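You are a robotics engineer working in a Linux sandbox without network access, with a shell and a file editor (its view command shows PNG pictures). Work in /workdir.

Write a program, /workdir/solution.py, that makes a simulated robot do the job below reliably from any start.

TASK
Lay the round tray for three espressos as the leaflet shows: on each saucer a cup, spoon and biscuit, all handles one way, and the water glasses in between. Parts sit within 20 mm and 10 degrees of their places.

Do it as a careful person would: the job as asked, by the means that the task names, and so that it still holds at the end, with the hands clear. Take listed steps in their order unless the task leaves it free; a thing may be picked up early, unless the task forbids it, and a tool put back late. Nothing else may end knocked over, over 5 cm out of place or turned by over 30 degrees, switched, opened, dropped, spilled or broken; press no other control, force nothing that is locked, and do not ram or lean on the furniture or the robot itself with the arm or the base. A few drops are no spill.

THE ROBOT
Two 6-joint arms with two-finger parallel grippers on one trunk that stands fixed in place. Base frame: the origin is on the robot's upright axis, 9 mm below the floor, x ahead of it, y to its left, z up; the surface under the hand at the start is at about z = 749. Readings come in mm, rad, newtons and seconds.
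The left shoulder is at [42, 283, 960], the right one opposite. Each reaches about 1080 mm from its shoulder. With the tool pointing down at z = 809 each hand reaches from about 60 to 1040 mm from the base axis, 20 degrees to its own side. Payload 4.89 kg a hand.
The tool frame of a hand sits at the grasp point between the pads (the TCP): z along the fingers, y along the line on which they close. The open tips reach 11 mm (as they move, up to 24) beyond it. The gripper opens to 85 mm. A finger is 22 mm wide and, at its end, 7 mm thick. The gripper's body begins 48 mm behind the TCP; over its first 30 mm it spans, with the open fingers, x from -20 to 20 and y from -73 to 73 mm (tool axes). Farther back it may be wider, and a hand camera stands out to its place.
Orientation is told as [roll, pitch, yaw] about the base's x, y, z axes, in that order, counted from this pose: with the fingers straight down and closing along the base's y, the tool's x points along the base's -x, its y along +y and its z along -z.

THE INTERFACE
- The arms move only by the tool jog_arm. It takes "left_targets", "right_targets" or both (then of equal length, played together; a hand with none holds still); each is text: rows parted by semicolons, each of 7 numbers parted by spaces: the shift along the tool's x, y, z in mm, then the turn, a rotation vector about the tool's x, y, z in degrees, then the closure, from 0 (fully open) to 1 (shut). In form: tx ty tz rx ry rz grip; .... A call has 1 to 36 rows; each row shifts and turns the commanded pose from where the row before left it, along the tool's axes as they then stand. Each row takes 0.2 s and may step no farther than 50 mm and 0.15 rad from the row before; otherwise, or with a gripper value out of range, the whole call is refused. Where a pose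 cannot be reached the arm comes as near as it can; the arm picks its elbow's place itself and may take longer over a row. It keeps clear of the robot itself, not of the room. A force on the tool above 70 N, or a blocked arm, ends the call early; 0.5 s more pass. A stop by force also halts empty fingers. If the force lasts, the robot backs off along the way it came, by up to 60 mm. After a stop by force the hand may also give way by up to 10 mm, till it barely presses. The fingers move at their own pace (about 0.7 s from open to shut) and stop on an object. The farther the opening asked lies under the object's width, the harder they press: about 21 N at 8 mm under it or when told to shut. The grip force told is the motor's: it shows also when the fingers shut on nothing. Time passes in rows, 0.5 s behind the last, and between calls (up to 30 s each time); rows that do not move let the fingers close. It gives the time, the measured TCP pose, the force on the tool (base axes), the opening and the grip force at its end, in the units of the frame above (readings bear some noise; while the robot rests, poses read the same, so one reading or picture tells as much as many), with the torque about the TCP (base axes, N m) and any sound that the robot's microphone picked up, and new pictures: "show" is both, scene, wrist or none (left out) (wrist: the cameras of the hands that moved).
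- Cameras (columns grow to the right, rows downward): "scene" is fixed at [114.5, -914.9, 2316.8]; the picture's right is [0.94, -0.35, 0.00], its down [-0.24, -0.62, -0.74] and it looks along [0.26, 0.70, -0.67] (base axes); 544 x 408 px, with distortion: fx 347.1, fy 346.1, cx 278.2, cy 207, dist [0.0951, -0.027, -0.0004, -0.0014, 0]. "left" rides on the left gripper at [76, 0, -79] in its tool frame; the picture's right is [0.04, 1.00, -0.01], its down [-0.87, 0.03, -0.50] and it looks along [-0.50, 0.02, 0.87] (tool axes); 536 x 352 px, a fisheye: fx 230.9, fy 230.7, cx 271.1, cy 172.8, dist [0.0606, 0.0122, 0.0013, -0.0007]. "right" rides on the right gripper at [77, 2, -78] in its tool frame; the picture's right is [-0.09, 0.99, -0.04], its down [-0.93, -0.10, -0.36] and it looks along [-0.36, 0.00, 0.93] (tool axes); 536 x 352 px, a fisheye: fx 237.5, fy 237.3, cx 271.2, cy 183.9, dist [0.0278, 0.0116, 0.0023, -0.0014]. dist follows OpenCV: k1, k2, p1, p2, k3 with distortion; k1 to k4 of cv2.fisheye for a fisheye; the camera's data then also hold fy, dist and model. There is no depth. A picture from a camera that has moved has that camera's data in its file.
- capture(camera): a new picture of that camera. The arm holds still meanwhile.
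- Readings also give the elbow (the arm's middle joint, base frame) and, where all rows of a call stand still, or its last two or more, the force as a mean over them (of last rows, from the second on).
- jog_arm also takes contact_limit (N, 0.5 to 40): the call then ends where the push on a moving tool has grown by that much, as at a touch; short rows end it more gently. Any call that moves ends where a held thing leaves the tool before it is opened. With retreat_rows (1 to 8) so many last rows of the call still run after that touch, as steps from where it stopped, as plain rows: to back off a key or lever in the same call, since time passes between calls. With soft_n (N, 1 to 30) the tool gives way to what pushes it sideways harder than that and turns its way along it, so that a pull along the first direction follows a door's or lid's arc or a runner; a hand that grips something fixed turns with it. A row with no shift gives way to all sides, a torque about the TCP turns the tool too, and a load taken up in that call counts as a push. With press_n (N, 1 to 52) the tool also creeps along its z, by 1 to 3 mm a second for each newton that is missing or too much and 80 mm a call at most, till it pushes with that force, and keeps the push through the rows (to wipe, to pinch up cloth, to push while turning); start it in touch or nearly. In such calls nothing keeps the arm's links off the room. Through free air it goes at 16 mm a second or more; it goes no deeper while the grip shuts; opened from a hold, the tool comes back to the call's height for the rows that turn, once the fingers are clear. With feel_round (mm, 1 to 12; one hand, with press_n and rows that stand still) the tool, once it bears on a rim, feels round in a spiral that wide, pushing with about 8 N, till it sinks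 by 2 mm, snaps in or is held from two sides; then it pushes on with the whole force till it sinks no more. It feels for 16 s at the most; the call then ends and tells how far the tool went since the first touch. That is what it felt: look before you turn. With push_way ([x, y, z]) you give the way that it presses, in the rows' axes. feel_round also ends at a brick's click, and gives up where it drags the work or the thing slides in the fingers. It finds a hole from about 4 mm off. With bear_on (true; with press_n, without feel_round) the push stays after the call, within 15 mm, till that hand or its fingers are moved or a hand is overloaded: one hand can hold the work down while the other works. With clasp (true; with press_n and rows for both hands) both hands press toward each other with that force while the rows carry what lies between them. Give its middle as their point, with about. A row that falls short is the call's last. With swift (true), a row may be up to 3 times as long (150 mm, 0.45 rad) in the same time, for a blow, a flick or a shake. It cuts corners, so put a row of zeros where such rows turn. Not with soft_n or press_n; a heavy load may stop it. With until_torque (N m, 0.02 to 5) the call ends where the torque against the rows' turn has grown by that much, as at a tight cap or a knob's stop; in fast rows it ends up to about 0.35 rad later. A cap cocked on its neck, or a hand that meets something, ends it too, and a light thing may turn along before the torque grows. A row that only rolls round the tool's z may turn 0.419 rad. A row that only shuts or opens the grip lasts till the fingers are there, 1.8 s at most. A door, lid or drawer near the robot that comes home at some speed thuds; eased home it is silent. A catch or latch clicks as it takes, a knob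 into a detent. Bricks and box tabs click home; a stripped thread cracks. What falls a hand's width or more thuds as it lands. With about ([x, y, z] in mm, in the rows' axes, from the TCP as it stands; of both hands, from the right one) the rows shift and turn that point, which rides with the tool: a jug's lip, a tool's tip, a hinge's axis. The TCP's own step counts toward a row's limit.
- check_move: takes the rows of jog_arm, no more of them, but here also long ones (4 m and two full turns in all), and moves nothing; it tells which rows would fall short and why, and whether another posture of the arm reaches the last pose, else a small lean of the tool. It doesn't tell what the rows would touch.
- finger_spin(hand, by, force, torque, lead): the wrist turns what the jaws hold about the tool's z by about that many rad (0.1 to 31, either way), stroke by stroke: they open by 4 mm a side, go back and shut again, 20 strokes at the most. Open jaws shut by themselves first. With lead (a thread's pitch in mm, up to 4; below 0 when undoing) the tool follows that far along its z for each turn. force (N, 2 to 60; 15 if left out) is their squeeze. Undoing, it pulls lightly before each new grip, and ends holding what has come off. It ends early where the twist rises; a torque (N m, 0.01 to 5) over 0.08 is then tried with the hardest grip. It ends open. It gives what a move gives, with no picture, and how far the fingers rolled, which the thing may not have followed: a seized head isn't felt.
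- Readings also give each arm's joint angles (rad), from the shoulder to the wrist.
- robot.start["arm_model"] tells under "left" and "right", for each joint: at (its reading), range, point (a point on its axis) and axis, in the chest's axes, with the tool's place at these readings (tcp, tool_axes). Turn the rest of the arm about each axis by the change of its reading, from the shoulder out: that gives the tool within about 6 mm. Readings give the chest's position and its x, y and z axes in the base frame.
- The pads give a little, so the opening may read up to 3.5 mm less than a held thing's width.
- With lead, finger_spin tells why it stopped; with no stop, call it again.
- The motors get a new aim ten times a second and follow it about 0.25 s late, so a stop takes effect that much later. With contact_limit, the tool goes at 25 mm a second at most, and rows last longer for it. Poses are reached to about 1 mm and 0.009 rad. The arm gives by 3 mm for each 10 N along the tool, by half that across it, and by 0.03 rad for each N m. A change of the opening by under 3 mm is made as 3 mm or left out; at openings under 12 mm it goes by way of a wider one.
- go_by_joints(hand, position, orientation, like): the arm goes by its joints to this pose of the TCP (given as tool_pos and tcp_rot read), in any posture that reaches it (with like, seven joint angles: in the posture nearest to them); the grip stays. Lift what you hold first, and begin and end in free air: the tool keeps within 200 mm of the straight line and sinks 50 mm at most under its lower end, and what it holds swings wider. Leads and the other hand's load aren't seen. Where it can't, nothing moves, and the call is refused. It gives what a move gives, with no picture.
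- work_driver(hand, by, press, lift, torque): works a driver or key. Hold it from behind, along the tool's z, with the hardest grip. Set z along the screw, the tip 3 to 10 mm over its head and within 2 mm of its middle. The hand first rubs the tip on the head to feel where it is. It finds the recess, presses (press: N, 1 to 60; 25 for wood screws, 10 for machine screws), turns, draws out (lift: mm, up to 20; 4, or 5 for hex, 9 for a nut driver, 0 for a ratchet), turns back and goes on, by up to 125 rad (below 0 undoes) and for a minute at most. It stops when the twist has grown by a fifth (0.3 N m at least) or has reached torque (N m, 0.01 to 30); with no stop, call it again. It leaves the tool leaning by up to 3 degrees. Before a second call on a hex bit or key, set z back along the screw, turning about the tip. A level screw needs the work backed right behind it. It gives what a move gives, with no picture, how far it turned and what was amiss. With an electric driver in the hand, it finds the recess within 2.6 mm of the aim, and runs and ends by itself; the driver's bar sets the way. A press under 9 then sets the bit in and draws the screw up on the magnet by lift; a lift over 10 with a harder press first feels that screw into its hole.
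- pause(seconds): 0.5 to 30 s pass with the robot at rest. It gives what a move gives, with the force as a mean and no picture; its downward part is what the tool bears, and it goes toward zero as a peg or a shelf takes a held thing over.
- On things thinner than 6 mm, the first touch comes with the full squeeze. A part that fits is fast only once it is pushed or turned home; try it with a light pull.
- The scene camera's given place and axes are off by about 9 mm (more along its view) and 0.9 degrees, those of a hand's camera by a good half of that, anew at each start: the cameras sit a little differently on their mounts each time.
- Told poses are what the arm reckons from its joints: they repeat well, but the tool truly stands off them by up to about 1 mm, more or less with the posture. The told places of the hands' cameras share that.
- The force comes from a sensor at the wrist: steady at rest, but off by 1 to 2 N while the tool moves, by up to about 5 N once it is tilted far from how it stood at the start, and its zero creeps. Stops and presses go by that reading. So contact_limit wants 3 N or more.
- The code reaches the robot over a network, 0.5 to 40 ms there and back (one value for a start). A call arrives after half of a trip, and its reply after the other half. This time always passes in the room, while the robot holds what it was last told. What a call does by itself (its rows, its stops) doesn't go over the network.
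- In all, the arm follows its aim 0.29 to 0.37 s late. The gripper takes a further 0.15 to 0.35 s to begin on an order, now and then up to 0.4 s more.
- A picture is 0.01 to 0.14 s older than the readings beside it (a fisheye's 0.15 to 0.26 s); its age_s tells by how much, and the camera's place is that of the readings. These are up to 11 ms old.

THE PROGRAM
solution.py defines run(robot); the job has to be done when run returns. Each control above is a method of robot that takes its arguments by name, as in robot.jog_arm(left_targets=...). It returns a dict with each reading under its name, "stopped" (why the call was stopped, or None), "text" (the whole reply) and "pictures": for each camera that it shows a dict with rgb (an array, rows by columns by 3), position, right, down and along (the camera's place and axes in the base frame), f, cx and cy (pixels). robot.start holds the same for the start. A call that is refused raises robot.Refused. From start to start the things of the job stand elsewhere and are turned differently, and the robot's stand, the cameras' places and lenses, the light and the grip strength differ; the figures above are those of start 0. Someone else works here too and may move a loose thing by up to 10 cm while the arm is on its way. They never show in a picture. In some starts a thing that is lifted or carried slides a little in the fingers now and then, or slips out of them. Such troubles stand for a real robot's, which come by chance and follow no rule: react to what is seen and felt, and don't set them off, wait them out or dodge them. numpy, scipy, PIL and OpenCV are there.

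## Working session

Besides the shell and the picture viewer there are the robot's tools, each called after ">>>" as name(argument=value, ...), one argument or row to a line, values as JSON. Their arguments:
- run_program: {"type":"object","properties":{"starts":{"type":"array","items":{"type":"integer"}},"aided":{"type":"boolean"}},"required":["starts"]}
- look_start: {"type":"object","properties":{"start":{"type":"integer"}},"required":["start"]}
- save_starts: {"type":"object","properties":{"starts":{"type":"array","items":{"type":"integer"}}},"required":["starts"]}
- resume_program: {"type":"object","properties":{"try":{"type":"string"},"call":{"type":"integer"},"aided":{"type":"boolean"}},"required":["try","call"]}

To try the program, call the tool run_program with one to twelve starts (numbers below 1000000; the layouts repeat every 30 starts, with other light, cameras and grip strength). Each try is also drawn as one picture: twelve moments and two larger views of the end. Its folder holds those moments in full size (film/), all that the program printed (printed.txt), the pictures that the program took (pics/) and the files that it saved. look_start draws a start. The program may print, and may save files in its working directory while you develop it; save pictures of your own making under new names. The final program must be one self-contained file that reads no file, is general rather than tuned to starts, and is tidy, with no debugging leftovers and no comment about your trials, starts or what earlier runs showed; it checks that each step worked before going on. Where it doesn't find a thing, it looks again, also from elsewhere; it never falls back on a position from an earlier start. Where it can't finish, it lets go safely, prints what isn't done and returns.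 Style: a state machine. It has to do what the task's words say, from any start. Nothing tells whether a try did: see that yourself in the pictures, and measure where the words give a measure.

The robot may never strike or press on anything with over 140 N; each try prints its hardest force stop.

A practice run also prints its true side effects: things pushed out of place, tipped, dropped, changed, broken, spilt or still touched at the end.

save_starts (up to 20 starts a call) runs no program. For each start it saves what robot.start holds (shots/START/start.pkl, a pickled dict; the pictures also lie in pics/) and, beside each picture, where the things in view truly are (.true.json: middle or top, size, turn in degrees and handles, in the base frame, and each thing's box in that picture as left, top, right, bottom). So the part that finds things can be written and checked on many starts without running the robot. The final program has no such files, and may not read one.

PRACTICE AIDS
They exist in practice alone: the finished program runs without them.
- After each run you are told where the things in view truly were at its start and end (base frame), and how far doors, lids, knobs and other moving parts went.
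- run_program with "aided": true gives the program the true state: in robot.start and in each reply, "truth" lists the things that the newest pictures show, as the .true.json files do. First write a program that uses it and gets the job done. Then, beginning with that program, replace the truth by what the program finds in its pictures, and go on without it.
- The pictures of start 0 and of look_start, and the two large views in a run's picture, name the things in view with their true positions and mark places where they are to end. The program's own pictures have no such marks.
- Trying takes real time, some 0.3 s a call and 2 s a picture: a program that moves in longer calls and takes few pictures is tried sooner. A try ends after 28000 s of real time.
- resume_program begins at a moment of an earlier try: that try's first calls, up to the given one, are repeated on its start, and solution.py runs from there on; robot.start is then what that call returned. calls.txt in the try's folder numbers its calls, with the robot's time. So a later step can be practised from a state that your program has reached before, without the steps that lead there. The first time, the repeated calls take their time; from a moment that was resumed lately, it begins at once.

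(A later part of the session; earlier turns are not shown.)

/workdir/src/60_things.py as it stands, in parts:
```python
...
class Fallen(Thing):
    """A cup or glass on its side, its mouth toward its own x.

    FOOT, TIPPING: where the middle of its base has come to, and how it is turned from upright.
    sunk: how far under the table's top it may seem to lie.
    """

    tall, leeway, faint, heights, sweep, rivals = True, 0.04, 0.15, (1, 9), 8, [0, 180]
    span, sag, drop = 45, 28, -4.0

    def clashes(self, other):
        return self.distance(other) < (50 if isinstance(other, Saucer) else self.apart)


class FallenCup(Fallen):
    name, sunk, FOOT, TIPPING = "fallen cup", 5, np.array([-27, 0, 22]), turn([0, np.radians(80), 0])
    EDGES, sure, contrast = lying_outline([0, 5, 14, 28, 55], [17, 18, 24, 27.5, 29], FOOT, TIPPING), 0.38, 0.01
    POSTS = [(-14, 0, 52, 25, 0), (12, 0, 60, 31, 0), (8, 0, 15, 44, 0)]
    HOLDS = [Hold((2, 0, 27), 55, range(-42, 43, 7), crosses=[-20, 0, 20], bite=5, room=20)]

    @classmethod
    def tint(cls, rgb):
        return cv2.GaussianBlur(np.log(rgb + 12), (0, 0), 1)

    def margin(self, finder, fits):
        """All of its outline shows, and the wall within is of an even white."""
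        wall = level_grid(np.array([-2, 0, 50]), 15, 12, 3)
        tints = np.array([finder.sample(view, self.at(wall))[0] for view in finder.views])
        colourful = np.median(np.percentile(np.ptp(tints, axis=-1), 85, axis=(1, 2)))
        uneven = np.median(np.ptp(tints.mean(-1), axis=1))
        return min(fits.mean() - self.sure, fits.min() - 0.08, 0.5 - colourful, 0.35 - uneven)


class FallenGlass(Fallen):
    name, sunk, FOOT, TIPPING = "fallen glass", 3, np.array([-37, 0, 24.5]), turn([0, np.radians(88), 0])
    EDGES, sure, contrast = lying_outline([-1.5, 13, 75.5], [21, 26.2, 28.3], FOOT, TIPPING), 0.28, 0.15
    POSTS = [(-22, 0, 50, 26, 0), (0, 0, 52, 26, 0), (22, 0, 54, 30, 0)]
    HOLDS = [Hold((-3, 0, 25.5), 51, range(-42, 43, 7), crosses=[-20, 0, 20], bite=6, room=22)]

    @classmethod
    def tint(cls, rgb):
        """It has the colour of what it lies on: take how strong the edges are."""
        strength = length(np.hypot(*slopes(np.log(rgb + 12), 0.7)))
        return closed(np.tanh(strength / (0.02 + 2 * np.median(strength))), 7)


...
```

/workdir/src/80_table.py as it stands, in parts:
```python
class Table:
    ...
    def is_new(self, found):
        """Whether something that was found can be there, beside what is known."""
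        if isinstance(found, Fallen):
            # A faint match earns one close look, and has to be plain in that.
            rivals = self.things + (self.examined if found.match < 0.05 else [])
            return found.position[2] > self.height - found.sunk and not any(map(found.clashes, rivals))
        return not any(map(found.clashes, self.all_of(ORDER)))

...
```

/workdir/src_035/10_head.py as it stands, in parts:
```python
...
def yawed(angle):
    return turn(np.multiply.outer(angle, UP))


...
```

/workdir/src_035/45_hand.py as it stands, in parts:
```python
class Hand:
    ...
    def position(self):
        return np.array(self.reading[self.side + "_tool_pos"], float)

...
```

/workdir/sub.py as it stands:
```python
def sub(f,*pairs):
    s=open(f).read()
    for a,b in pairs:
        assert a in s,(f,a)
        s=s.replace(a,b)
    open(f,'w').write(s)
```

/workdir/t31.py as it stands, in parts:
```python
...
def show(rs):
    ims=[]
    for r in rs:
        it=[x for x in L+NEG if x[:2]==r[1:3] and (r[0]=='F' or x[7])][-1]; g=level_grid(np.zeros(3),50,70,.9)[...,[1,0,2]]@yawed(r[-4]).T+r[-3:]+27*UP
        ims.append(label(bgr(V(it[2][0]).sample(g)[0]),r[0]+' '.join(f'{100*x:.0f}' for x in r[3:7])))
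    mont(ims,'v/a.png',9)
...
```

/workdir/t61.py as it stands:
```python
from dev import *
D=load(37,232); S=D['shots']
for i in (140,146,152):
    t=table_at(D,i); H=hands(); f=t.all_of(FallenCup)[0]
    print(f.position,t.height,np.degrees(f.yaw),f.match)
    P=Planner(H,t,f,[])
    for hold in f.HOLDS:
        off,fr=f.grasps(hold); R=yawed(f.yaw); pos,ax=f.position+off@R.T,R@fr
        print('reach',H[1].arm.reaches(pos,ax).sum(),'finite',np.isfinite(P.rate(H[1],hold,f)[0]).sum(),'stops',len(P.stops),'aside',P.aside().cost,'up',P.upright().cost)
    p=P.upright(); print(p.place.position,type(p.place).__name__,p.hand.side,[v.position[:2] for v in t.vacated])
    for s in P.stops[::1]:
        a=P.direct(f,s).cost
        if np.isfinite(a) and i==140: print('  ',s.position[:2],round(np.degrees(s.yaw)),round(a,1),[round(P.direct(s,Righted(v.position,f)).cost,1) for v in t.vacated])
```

View /workdir/v/a.png

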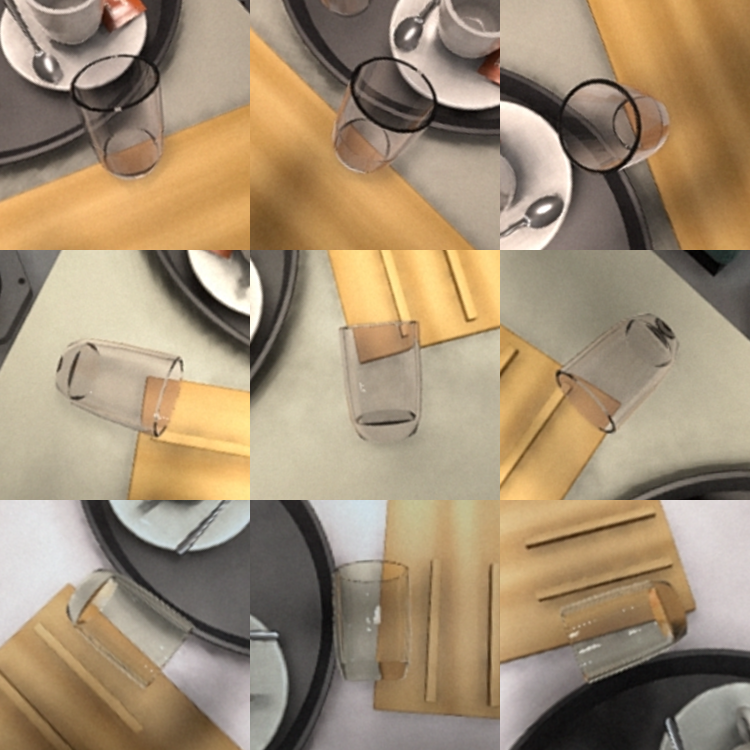

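```bash
cd /workdir && cat > e.py <<'E'
from sub import sub
sub('src/80_table.py',
('''            # A faint match earns one close look, and has to be plain in that.
            rivals = self.things + (self.examined if found.match < 0.05 else [])
            return found.position[2] > self.height - found.sunk and not any(map(found.clashes, rivals))
''','''            ahead, aside, above = (found.position - self.tray.position) @ yawed(self.tray.yaw)
            on_table = -250 < ahead < 350 and abs(aside) < 620 and above > -found.sunk
            rivals = self.things + (self.examined if found.match < found.plain else [])
            return on_table and not any(map(found.clashes, rivals))
'''))
sub('src/60_things.py',
('''    sunk: how far under the table's top it may seem to lie.
''','''    sunk: how far under the table's top it may seem to lie. plain: the margin that a close look has to show.
'''),
('''    name, sunk, FOOT, TIPPING = "fallen cup", 5, np''','''    name, sunk, plain = "fallen cup", 5, 0.05
    FOOT, TIPPING = np'''),
('''    name, sunk, FOOT, TIPPING = "fallen glass", 3, np''','''    name, sunk, plain = "fallen glass", 3, -0.04
    FOOT, TIPPING = np'''))
E
python e.py; grep -v 'LET FALL\| have ' runs/038_start219/log.txt | sed -n '/X DROP cu 114/,/X DROP gl/p' | cut -c1-80 | head -50
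```

```text
706 X DROP cu 114 x929 r435 z35 t40
718    new 114 fallen cup [ 914.6 -558.1  746.7] 0.09
775 cup 0 right cost 0.0 w -0.1 ERR [ 1.2 -0.   0.4] -1.2 0.24 true [ 0.2 -0.6  
792    gone 124 fallen cup [ 916.6 -554.4  754.2]
792    new 124 fallen cup [ 929.  -550.1  750.6] 0.09
807    changed 127 fallen cup
844    changed 134 fallen cup
896    touch pick 8.0
896 reach: the hand met something on its way to the fallen cup
945    touch pick 13.0
945 reach: the hand met something on its way to the fallen cup
972    gone 150 fallen cup [ 928.2 -555.2  751.9]
972    new 150 fallen cup [ 815.3 -672.5  745.9] 0.01
988    gone 153 fallen cup [ 815.3 -672.5  745.9]
1004    new 156 fallen cup [ 926.3 -551.   743.3] 0.13
1035    touch put 56.3
1037 X DROP cu 159 x1038 r361 z22 t78
1050    new 159 fallen cup [1040.  -404.6  733.4] 0.26
1088 grasp: the fingers did not get the fallen cup
1097    gone 165 fallen cup [1040.1 -404.7  734.5]
1097    new 165 fallen cup [1073.3 -452.9  732.3] 0.12
1139    touch pick 8.3
1139 reach: the hand met something on its way to the fallen cup
1165 stand_up: no grasp stands the fallen cup up
1204 stand_up: no grasp stands the fallen cup up
1244    gone 186 fallen cup [1073.1 -452.2  732.3]
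1244    new 186 fallen cup [1070.7 -441.9  738.8] 0.05
1244 stand_up: no grasp stands the fallen cup up
1265    gone 189 fallen cup [1070.7 -441.9  738.8]
1265    new 189 fallen cup [1076.  -452.3  740.6] 0.17
1782 stand_up: no grasp stands the fallen cup up
1823 stand_up: no grasp stands the fallen cup up
1860 stand_up: no grasp stands the fallen cup up
1899    gone 273 fallen cup [ 927.1 -549.5  752.5]
1899    new 273 fallen cup [ 914.4 -557.5  745.9] 0.08
1922 grasp: the fingers did not get the fallen cup
1976 grasp: the fingers did not get the fallen cup
1987    gone 282 fallen cup [ 910.6 -562.6  751.2]
2047    touch pick 4.8
2050 grasp: the fingers did not get the fallen cup
2060    gone 291 fallen cup [ 908.5 -568.4  744.8]
2060    new 291 fallen cup [ 918.5 -565.6  751.5] 0.06
2591 stand_up: no grasp stands the fallen cup up
2632    gone 360 fallen cup [ 917.6 -564.8  749.3]
2632    new 360 fallen cup [ 904.3 -570.5  744.8] 0.08
2660 grasp: the fingers did not get the fallen cup
2670    gone 363 fallen cup [ 904.3 -570.5  744.8]
2687 stand_up: no grasp stands the fallen cup up
2720 stand_up: no grasp stands the fallen cup up
2773    gone 381 fallen cup [ 912.5 -568.4  747.8]
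```

```bash
cd /workdir && ./build.sh && sed -n '1,/def solve/p' src/20_arm.py && cat src/30_gripper.py src/40_view.py src/50_tray.py && sed -n '1,/^class Hold/p' src/60_things.py && sed -n '/^class Saucer/,/^class Cup/p' src/60_things.py; awk 'length>120' solution.py; python -m pyflakes solution.py 2>&1 | head; wc -l solution.py
```

```text
class Arm:
    """Closed-form kinematics of one arm with its elbow up, worked out as for the right one."""

    # How far the last joint may turn, and the sine of the tool's lean out of the arm's plane.
    ROLL_LIMIT, SIDE_LIMIT = 2.9, 0.87

    def __init__(self, model, chest):
        points = np.array(model["point"]) + chest
        self.base = points[0]
        self.mirror = np.array([1.0, -np.sign(self.base[1]), 1.0])
        across = np.array(model["axis"][1])
        offsets = (points - self.base) @ across
        flat = points - np.outer(offsets, across)
        self.upper = length(flat[3] - flat[1])
        self.fore = length(flat[4] - flat[3])
        self.offset = abs(offsets[5])
        self.wrist = abs((points[6] - points[5]) @ model["axis"][5])
        self.tool = abs((model["tcp"] + chest - points[5]) @ model["axis"][6])

    def solve(self, position, axes):
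def tip_depth(opening):
    """How far the finger tips stand out beyond the TCP."""
    return np.sqrt(57.5 ** 2 - (opening / 2 - 5.7) ** 2) - 33.4


def gripper_parts(opening):
    """Points on the surface of each convex part of the gripper, in the tool's frame."""
    y, z = opening / 2, tip_depth(opening)
    crank_y, crank_z = 56 + 0.09 * opening, -64 - 0.28 * opening
    outlines = [
        (11, [(y, z), (y + 7.5, z), (y + 11.5, z - 14), (y + 15, z - 38), (y, z - 38)]),
        (14, [(y + 2, z - 38), (y + 15, z - 38), (y + 31, z - 46), (y + 31, z - 58), (y + 2, z - 50)]),
        (20, [(y + 3, z - 39), (y + 14, z - 42), (y + 14, z - 50), (20, -82), (8, -73)]),
        (14, [(y + 20, z - 48), (y + 31, z - 47), (crank_y + 7, crank_z + 7), (crank_y + 7, crank_z - 7), (30, -88)]),
        (38, [(0, -64), (38, -72), (42, -145), (0, -145)]),
    ]
    parts = []
    for half_width, corners in outlines:
        corners = np.array(corners)
        edge = np.concatenate([np.linspace(a, b, int(length(b - a) / (0.6 * half_width)) + 1, endpoint=False)
                               for a, b in zip(corners, np.roll(corners, -1, 0))])
        part = np.concatenate([np.insert(edge, 0, x, 1) for x in (-half_width, 0, half_width)])
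        parts += [part, part * [1, -1, 1]]
    return parts


class View:
    """A picture of a hand's camera, with the geometry that ties it to the base frame."""

    WIDEST = np.radians(59)

    def __init__(self, picture, tool_position, tool_axes, opening, mount):
        self.rgb = picture["rgb"].astype(np.float32)
        self.focal = np.array([picture["f"], picture["fy"]])
        self.middle = np.array([picture["cx"], picture["cy"]])
        self.bend = np.append(np.array(picture["dist"])[3::-1], 1.0)
        told_axes = np.stack([picture["right"], picture["down"], picture["along"]], 1)
        self.told = np.array(picture["position"], float), turn(rotvec_of(told_axes))
        self.remount(mount)
        hidden = np.zeros(self.rgb.shape[:2], np.uint8)
        for part in gripper_parts(opening):
            pixels = self.project(tool_position + part @ tool_axes.T)
            cv2.fillConvexPoly(hidden, cv2.convexHull(pixels.astype(np.int32)), 1)
        hidden = cv2.dilate(hidden, cv2.getStructuringElement(cv2.MORPH_ELLIPSE, (13, 13)))
        rows, columns = np.indices(hidden.shape)
        off_axis = length((np.stack([columns, rows], -1) - self.middle) / self.focal)
        in_lens = off_axis < self.WIDEST * np.polyval(self.bend, self.WIDEST ** 2)
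        clear = (in_lens & (hidden == 0))[3:-3, 3:-3]
        self.clear = np.pad(clear, 3).astype(np.float32)

    def remount(self, mount):
        """Correct the told place by a shift and a turn, both in the camera's own axes."""
        position, axes = self.told
        self.position = position + axes @ mount[:3]
        self.axes = axes @ turn(mount[3:])

    def project(self, points):
        local = (points - self.position) @ self.axes
        radius = np.hypot(local[..., 0], local[..., 1]) + 1e-9
        angle = np.minimum(np.arctan2(radius, local[..., 2]), 1.5)
        scale = angle * np.polyval(self.bend, angle ** 2) / radius
        return local[..., :2] * scale[..., None] * self.focal + self.middle

    def cast(self, pixels, height):
        """Where the rays through these pixels meet a level plane."""
        flat = (pixels - self.middle) / self.focal
        radius = angle = length(flat) + 1e-9
        for _ in range(10):
            angle = radius / np.polyval(self.bend, angle ** 2)
        rays = np.column_stack([flat * (np.sin(angle) / radius)[:, None], np.cos(angle)]) @ self.axes.T
        return self.position + rays * ((height - self.position[2]) / rays[:, 2])[:, None]

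    def sample(self, points):
        """The colours at a grid of points, and which of them are in plain sight."""
        pixels = self.project(points).astype(np.float32)
        colours = cv2.remap(self.rgb, pixels, None, cv2.INTER_CUBIC, borderMode=cv2.BORDER_REPLICATE)
        return np.maximum(colours, 0), cv2.remap(self.clear, pixels, None, cv2.INTER_NEAREST)


def level_grid(centre, half_x, half_y, step):
    """Points on a level plane; rows go along x and columns along y."""
    xs, ys = (step * np.arange(-int(half / step), int(half / step) + 1) for half in (half_x, half_y))
    return centre + np.stack(np.meshgrid(xs, ys, [0.0], indexing="ij"), -1)[:, :, 0]


def slopes(image, blur=1.0):
    """An image's change per pixel along its rows' and its columns' index."""
    image = cv2.GaussianBlur(image, (0, 0), blur)
    return cv2.Sobel(image, -1, 0, 1, scale=0.125), cv2.Sobel(image, -1, 1, 0, scale=0.125)
# Views of the tray's rim: distance, lean forward and inward, the wrist's roll, and a glance aside.
RIM_VIEWS = [(330, 0.1, 0, 2.6, 0), (320, 0.1, 0.26, 1.3, -0.35), (320, 0.1, -0.17, 1.3, 0.35),
             (460, 0.1, 0, 0, 0), (300, 0.35, 0, -1.4, 0), (210, 0, -0.17, -1.4, 0)]


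def dark_disc(view, around):
    """The middle and the radius of the large dark disc near a point, or None."""
    step = 4.0
    grid = level_grid(around, 400, 600, step)
    colours, clear = view.sample(grid)
    along_x, along_y = slopes(np.log(colours.mean(-1) + 10))
    weight = clear / (np.hypot(along_x, along_y) + 0.03)
    best, found = 0.4, None
    for radius in np.arange(0.82, 1.19, 0.015) * TRAY_RADIUS:
        offsets = level_grid(np.zeros(3), radius + 10, radius + 10, step)
        ring = np.exp(-0.5 * ((length(offsets) - radius) / (0.6 * step)) ** 2)
        ring = (offsets * (ring / ring.sum() / radius)[..., None]).astype(np.float32)
        score = sum(cv2.filter2D(slope * weight, -1, ring[..., axis], borderType=cv2.BORDER_CONSTANT)
                    for axis, slope in enumerate((along_x, along_y)))
        if score.max() > best:
            best, found = score.max(), (grid.reshape(-1, 3)[score.argmax()], radius)
    return found


def robust_fit(misfit, values, expected, spread, noise):
    """Values that make the misfit small, sparing outliers and keeping near those expected."""
    for _ in range(8):
        errors = misfit(values)
        change = np.stack([misfit(values + step) - errors for step in 1e-3 * np.diag(spread)], 1) / 1e-3
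        scale = max(noise, 1.5 * np.median(np.abs(errors)))
        weighted = change.T / (scale ** 2 + errors ** 2)
        values = values - spread * np.linalg.solve(weighted @ change + np.eye(len(values)),
                                                   weighted @ errors + (values - expected) / spread)
    return values, np.abs(misfit(values))


def rim_pixels(view, centre, radius, window):
    """Pixels on the tray's outline, where the camera looks out over its rim."""
    spokes = heading(np.linspace(0, 2 * np.pi, 120, endpoint=False))
    radii = radius + np.arange(-window - 4, window + 4, 0.25)
    colours, clear = view.sample(centre + spokes[:, None] * radii[:, None])
    rise = np.gradient(cv2.GaussianBlur(colours.mean(-1), (25, 1), 4), axis=1)[:, 16:-16]
    best, strength = rise.argmax(1), rise.max(1)
    points = centre + spokes * radii[best + 16, None]
    good = clear.all(1) & (best > 0) & (best < rise.shape[1] - 1) & (dot(points - view.position, spokes) > 0)
    if good.any():
        good &= strength > 0.45 * np.percentile(strength[good], 75)
    return view.project(points)[good]


def calibrate(views, centre, radius, height_spread):
    """Fit the camera's mount and the tray's rim to views of the rim from several sides."""
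    values = expected = np.concatenate([np.zeros(6), centre, [radius, 0.0]])
    spread = np.array([4, 4, 10, 0.008, 0.008, 0.008, 30, 30, height_spread, 20, 0.15])

    def misfit(values):
        errors = []
        for view, pixels in zip(views, edges):
            view.remount(values[:6])
            points = view.cast(pixels, values[8])
            pixel_size = length(points - view.position) / view.focal[0]
            errors.append((length(points - values[6:9]) - values[9]) / pixel_size - values[10])
        return np.concatenate(errors)

    for window in (30, 10, 5):
        edges = [rim_pixels(view, values[6:9], values[9], window) for view in views]
        if sum(len(pixels) > 30 for pixels in edges) < len(views) - 1:
            raise Trouble("the tray's rim is not in sight")
        values, errors = robust_fit(misfit, values, expected, spread, 0.3)
    if np.median(errors) > 1.0:
        raise Trouble("the views of the tray disagree")
    return values[:6], values[6:9], values[9]


def table_heading(views, tray_foot):
    """The angle from the base's x to the table's depth, from the table's front edge."""
    step = 2.0
    grid = level_grid(tray_foot - [220, 0, 0], 300, 420, step)
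    angles = np.radians(np.arange(-40, 40, 0.2))
    total = np.zeros(len(angles))
    for view in views:
        colours, clear = view.sample(grid)
        along_x, along_y = slopes(np.log(colours.mean(-1) + 10))
        size = np.hypot(along_x, along_y)
        edge = (clear > 0) & (size > 0.015)
        points, ways = (grid - tray_foot)[edge], np.arctan2(along_y, along_x)[edge]
        weights = np.sqrt(size[edge])
        for index, angle in enumerate(angles):
            depth = -points @ heading(angle)
            fits = (np.abs(wrap(ways - angle)) < 0.15) & (depth > 0.5 * TRAY_RADIUS)
            lines = np.bincount((depth[fits] / step).astype(int), weights[fits], minlength=3)
            total[index] += np.convolve(lines, [1, 2, 1]).max()
    return angles[total.argmax()]


def oval(half_x, half_y, height, count, middle=0.0):
    """Points on a level ellipse, each followed by its outward normal."""
    spokes = heading((np.arange(count) + 0.5) * 2 * np.pi / count)
    normals = spokes * [half_y, half_x, 0]
    return np.hstack([spokes * [half_x, half_y, 0] + [middle, 0, height], normals / length(normals)[:, None]])


def both_sides(points, normal):
    """Points with their outward normal, and their mirror images."""
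    edge = np.hstack([points, np.tile(normal, (len(points), 1))])
    return np.vstack([edge, edge * np.tile(1 - 2 * np.abs(normal), 2)])


def hole(outline):
    return outline * [1, 1, 1, -1, -1, -1]


def lying_outline(heights, radii, foot, tipping):
    """The two sides and the two ends of a round vessel that is tipped over, with their outward normals."""
    levels, spokes = np.linspace(heights[0] + 2, heights[-1] - 3, 20), heading(np.pi + np.linspace(-1, 1, 14))
    wall, pieces = np.interp(levels, heights, radii), []
    for way in (1, -1):
        side = np.column_stack([0 * wall, way * wall, levels])
        pieces.append((side, unit(np.outer(np.gradient(wall, levels), [-1, 0, 0]) + [0, way, 0])))
    for end, way in ((-1, 1), (0, -1)):
        pieces.append((radii[end] * spokes + heights[end] * UP, np.tile([way, 0, 0], (len(spokes), 1))))
    return [np.hstack([foot + points @ tipping.T, normals]) for points, normals in pieces]


def closed(image, size):
    """An image with its valleys filled where they are narrower than so many pixels."""
    return cv2.morphologyEx(image, cv2.MORPH_CLOSE, cv2.getStructuringElement(cv2.MORPH_ELLIPSE, (size, size)))


class Hold:
class Saucer(Thing):
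    name, symmetry = "saucer", 48
    EDGES, sure, TINT, heights = [oval(63, 63, 15, 72)], 0.5, (0, 0, 1), (3, 10)
    SLOPE = 0.19
    POSTS = [(0, 0, 18, 63, SLOPE), (0, 0, 11.5, 63, 0)]
    HOLDS = [Hold((0, -57.5, 20.5), 6, tilts=[0], crosses=[48], bite=11.3)]
    slide, span, sag, drop = 30.0, 63, 42, 4.0


class Spoon(Thing):
    name, flat, apart, on_saucer, facing = "spoon", True, 12, (40.5, -3, 16.5), 90
    EDGES = [oval(14.5, 9.7, 5.5, 20, middle=34), both_sides(np.linspace((-47, 4.2, 4), (17, 2.4, 4), 22), (0, 1, 0))]
    sure, leeway, TINT, contrast, heights, sweep = 0.69, 0.25, (1.5, 0, -0.5), 0.15, (2, 9, 16, 23), 5
    POSTS = [(34, 0, 9, 13, 0)] + [(x, 0, 9, 4, 0) for x in range(-46, 20, 8)]
    HOLDS = [Hold((0, 0, -1), 6.5, [15, 22, 30, 38], [0, 180], crosses=range(-24, 25, 4), shifts=[0, -11, -22, -33])]
    span = 50

    @classmethod
    def tint(cls, rgb):
        """Steel may be lighter or darker than what it lies on: take how much small things stand out either way."""
        light = super().tint(rgb)
        return closed(np.tanh(2 * (closed(light, 27) + closed(-light, 7))), 5)

    def margin(self, finder, fits):
        """Unlike other thin lines, it has a bowl that is dark all round a glint, and its handle comes to an end."""
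        rings = np.array([oval(14.5 * share, 9.7 * share, 5, 20, 34)[:, :3] for share in np.linspace(0.05, 1, 11)])
        ends = np.array([[(x, 0, 4) for x in range(first, first + 10, 2)] for first in (-62, -46)])
        rings, ends = (self.at(points + self.pitch * points[..., :1] * UP) for points in (rings, ends))
        light = np.log([view.sample(rings)[0][..., :2].mean(-1) + 12 for view in finder.views])
        glint = np.median(light[:, :6].max((1, 2)) - np.percentile(light[:, 5:].min(1), 90, axis=1))
        ending = np.mean([np.diff(finder.sample(view, ends)[0].mean(1)) for view in finder.views])
        return fits @ [0.6, 0.4] + 0.4 * np.clip(glint, 0, 0.6) + 0.3 * np.clip(ending, 0, 0.5) - self.sure

    def clashes(self, other):
        bowls = length(self.at([34, 0, 0]) - other.at([34, 0, 0]))
        reversed_twin = self.distance(other) < 30 and self.angle(other) > 165
        return isinstance(other, Spoon) and (bowls < self.apart or reversed_twin)


class Biscuit(Thing):
    name, flat, symmetry, apart, on_saucer, facing = "biscuit", True, 2, 28, (-45.5, 0, 16), 90
    EDGES = [both_sides(np.linspace((-19, 18.3, 4), (19, 18.3, 4), 14), (0, 1, 0)),
             both_sides(np.linspace((22, -16, 4), (22, 16, 4), 12), (1, 0, 0))]
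    sure, TINT, contrast, heights, sweep, rivals = 0.45, (1.5, -1.5, 0), 0.08, (4, 12, 20), 7.5, [0, 90]
    POSTS = [(0, 0, 9, 19, 0)] + [(x, y, 8, 9, 0) for x in (-14, 14) for y in (-11, 0, 11)]
    HOLDS = [Hold((0, 0, -0.5), 44, range(20, 51, 5), [90, 270], cost=1),
             Hold((0, 0, -0.5), 44, [20, 30], [90, 270], shifts=[-10, -5, 5, 10], room=8, cost=2),
             Hold((0, 0, -0.5), 36.6, [20, 30], [0, 180], shifts=range(-10, 11, 5), room=9),
             Hold((0, 0, 0), 36.6, [0, 10], [0, 180], shifts=range(-10, 11, 5), room=9, cost=1)]
    span = 29

    def margin(self, finder, fits):
        """Its wrapper is redder than what lies round it, on every side."""
        outline = np.vstack(self.EDGES)
        rings = self.at([outline[:, :3] + away * outline[:, 3:] for away in (-3, 6)])
        inside, outside = np.median([finder.sample(view, rings)[0] for view in finder.views], 0)
        return min(fits.mean() - self.sure, np.percentile(inside, 65) - np.percentile(outside, 75) - 0.2)


class Pushed(Thing):
    """A biscuit at one end of a push across a saucer; the fingers are behind it, toward its own x."""

    flat, POSTS, HOLDS = True, [(0, 0, 13, 63, 0)], [Hold((23, 0, 12), 18, tilts=[15], room=0)]

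    def in_the_way(self):
        """The tips keep a little above the saucer, so as not to drag it along."""
        return self.posts()


class Cup(Thing):
python3.13: No module named pyflakes
1508 solution.py
```

```bash
cd /workdir && rm -rf src_039 && cp -r src src_039 && cp solution.py solution_039.py && python t61.py | head -3 && tail -3 solution.py
```

```text
[1025.2 -324.6  747.8] 738.1589283757125 336.08888888888885 0.22338605
reach 27 finite 18 stops 54 aside 0.3108000297996575 up 2.0966420711200295
[694.8  92.6 743.1] FallenCup right [array([668.3, 491.4]), array([782.2, 377.2]), array([875.2, 504.9]), array([ 998.9, -309.6]), array([1005.5, -216.5]), array([1022.1, -138. ])]

def run(robot):
    Job(robot).run()
```

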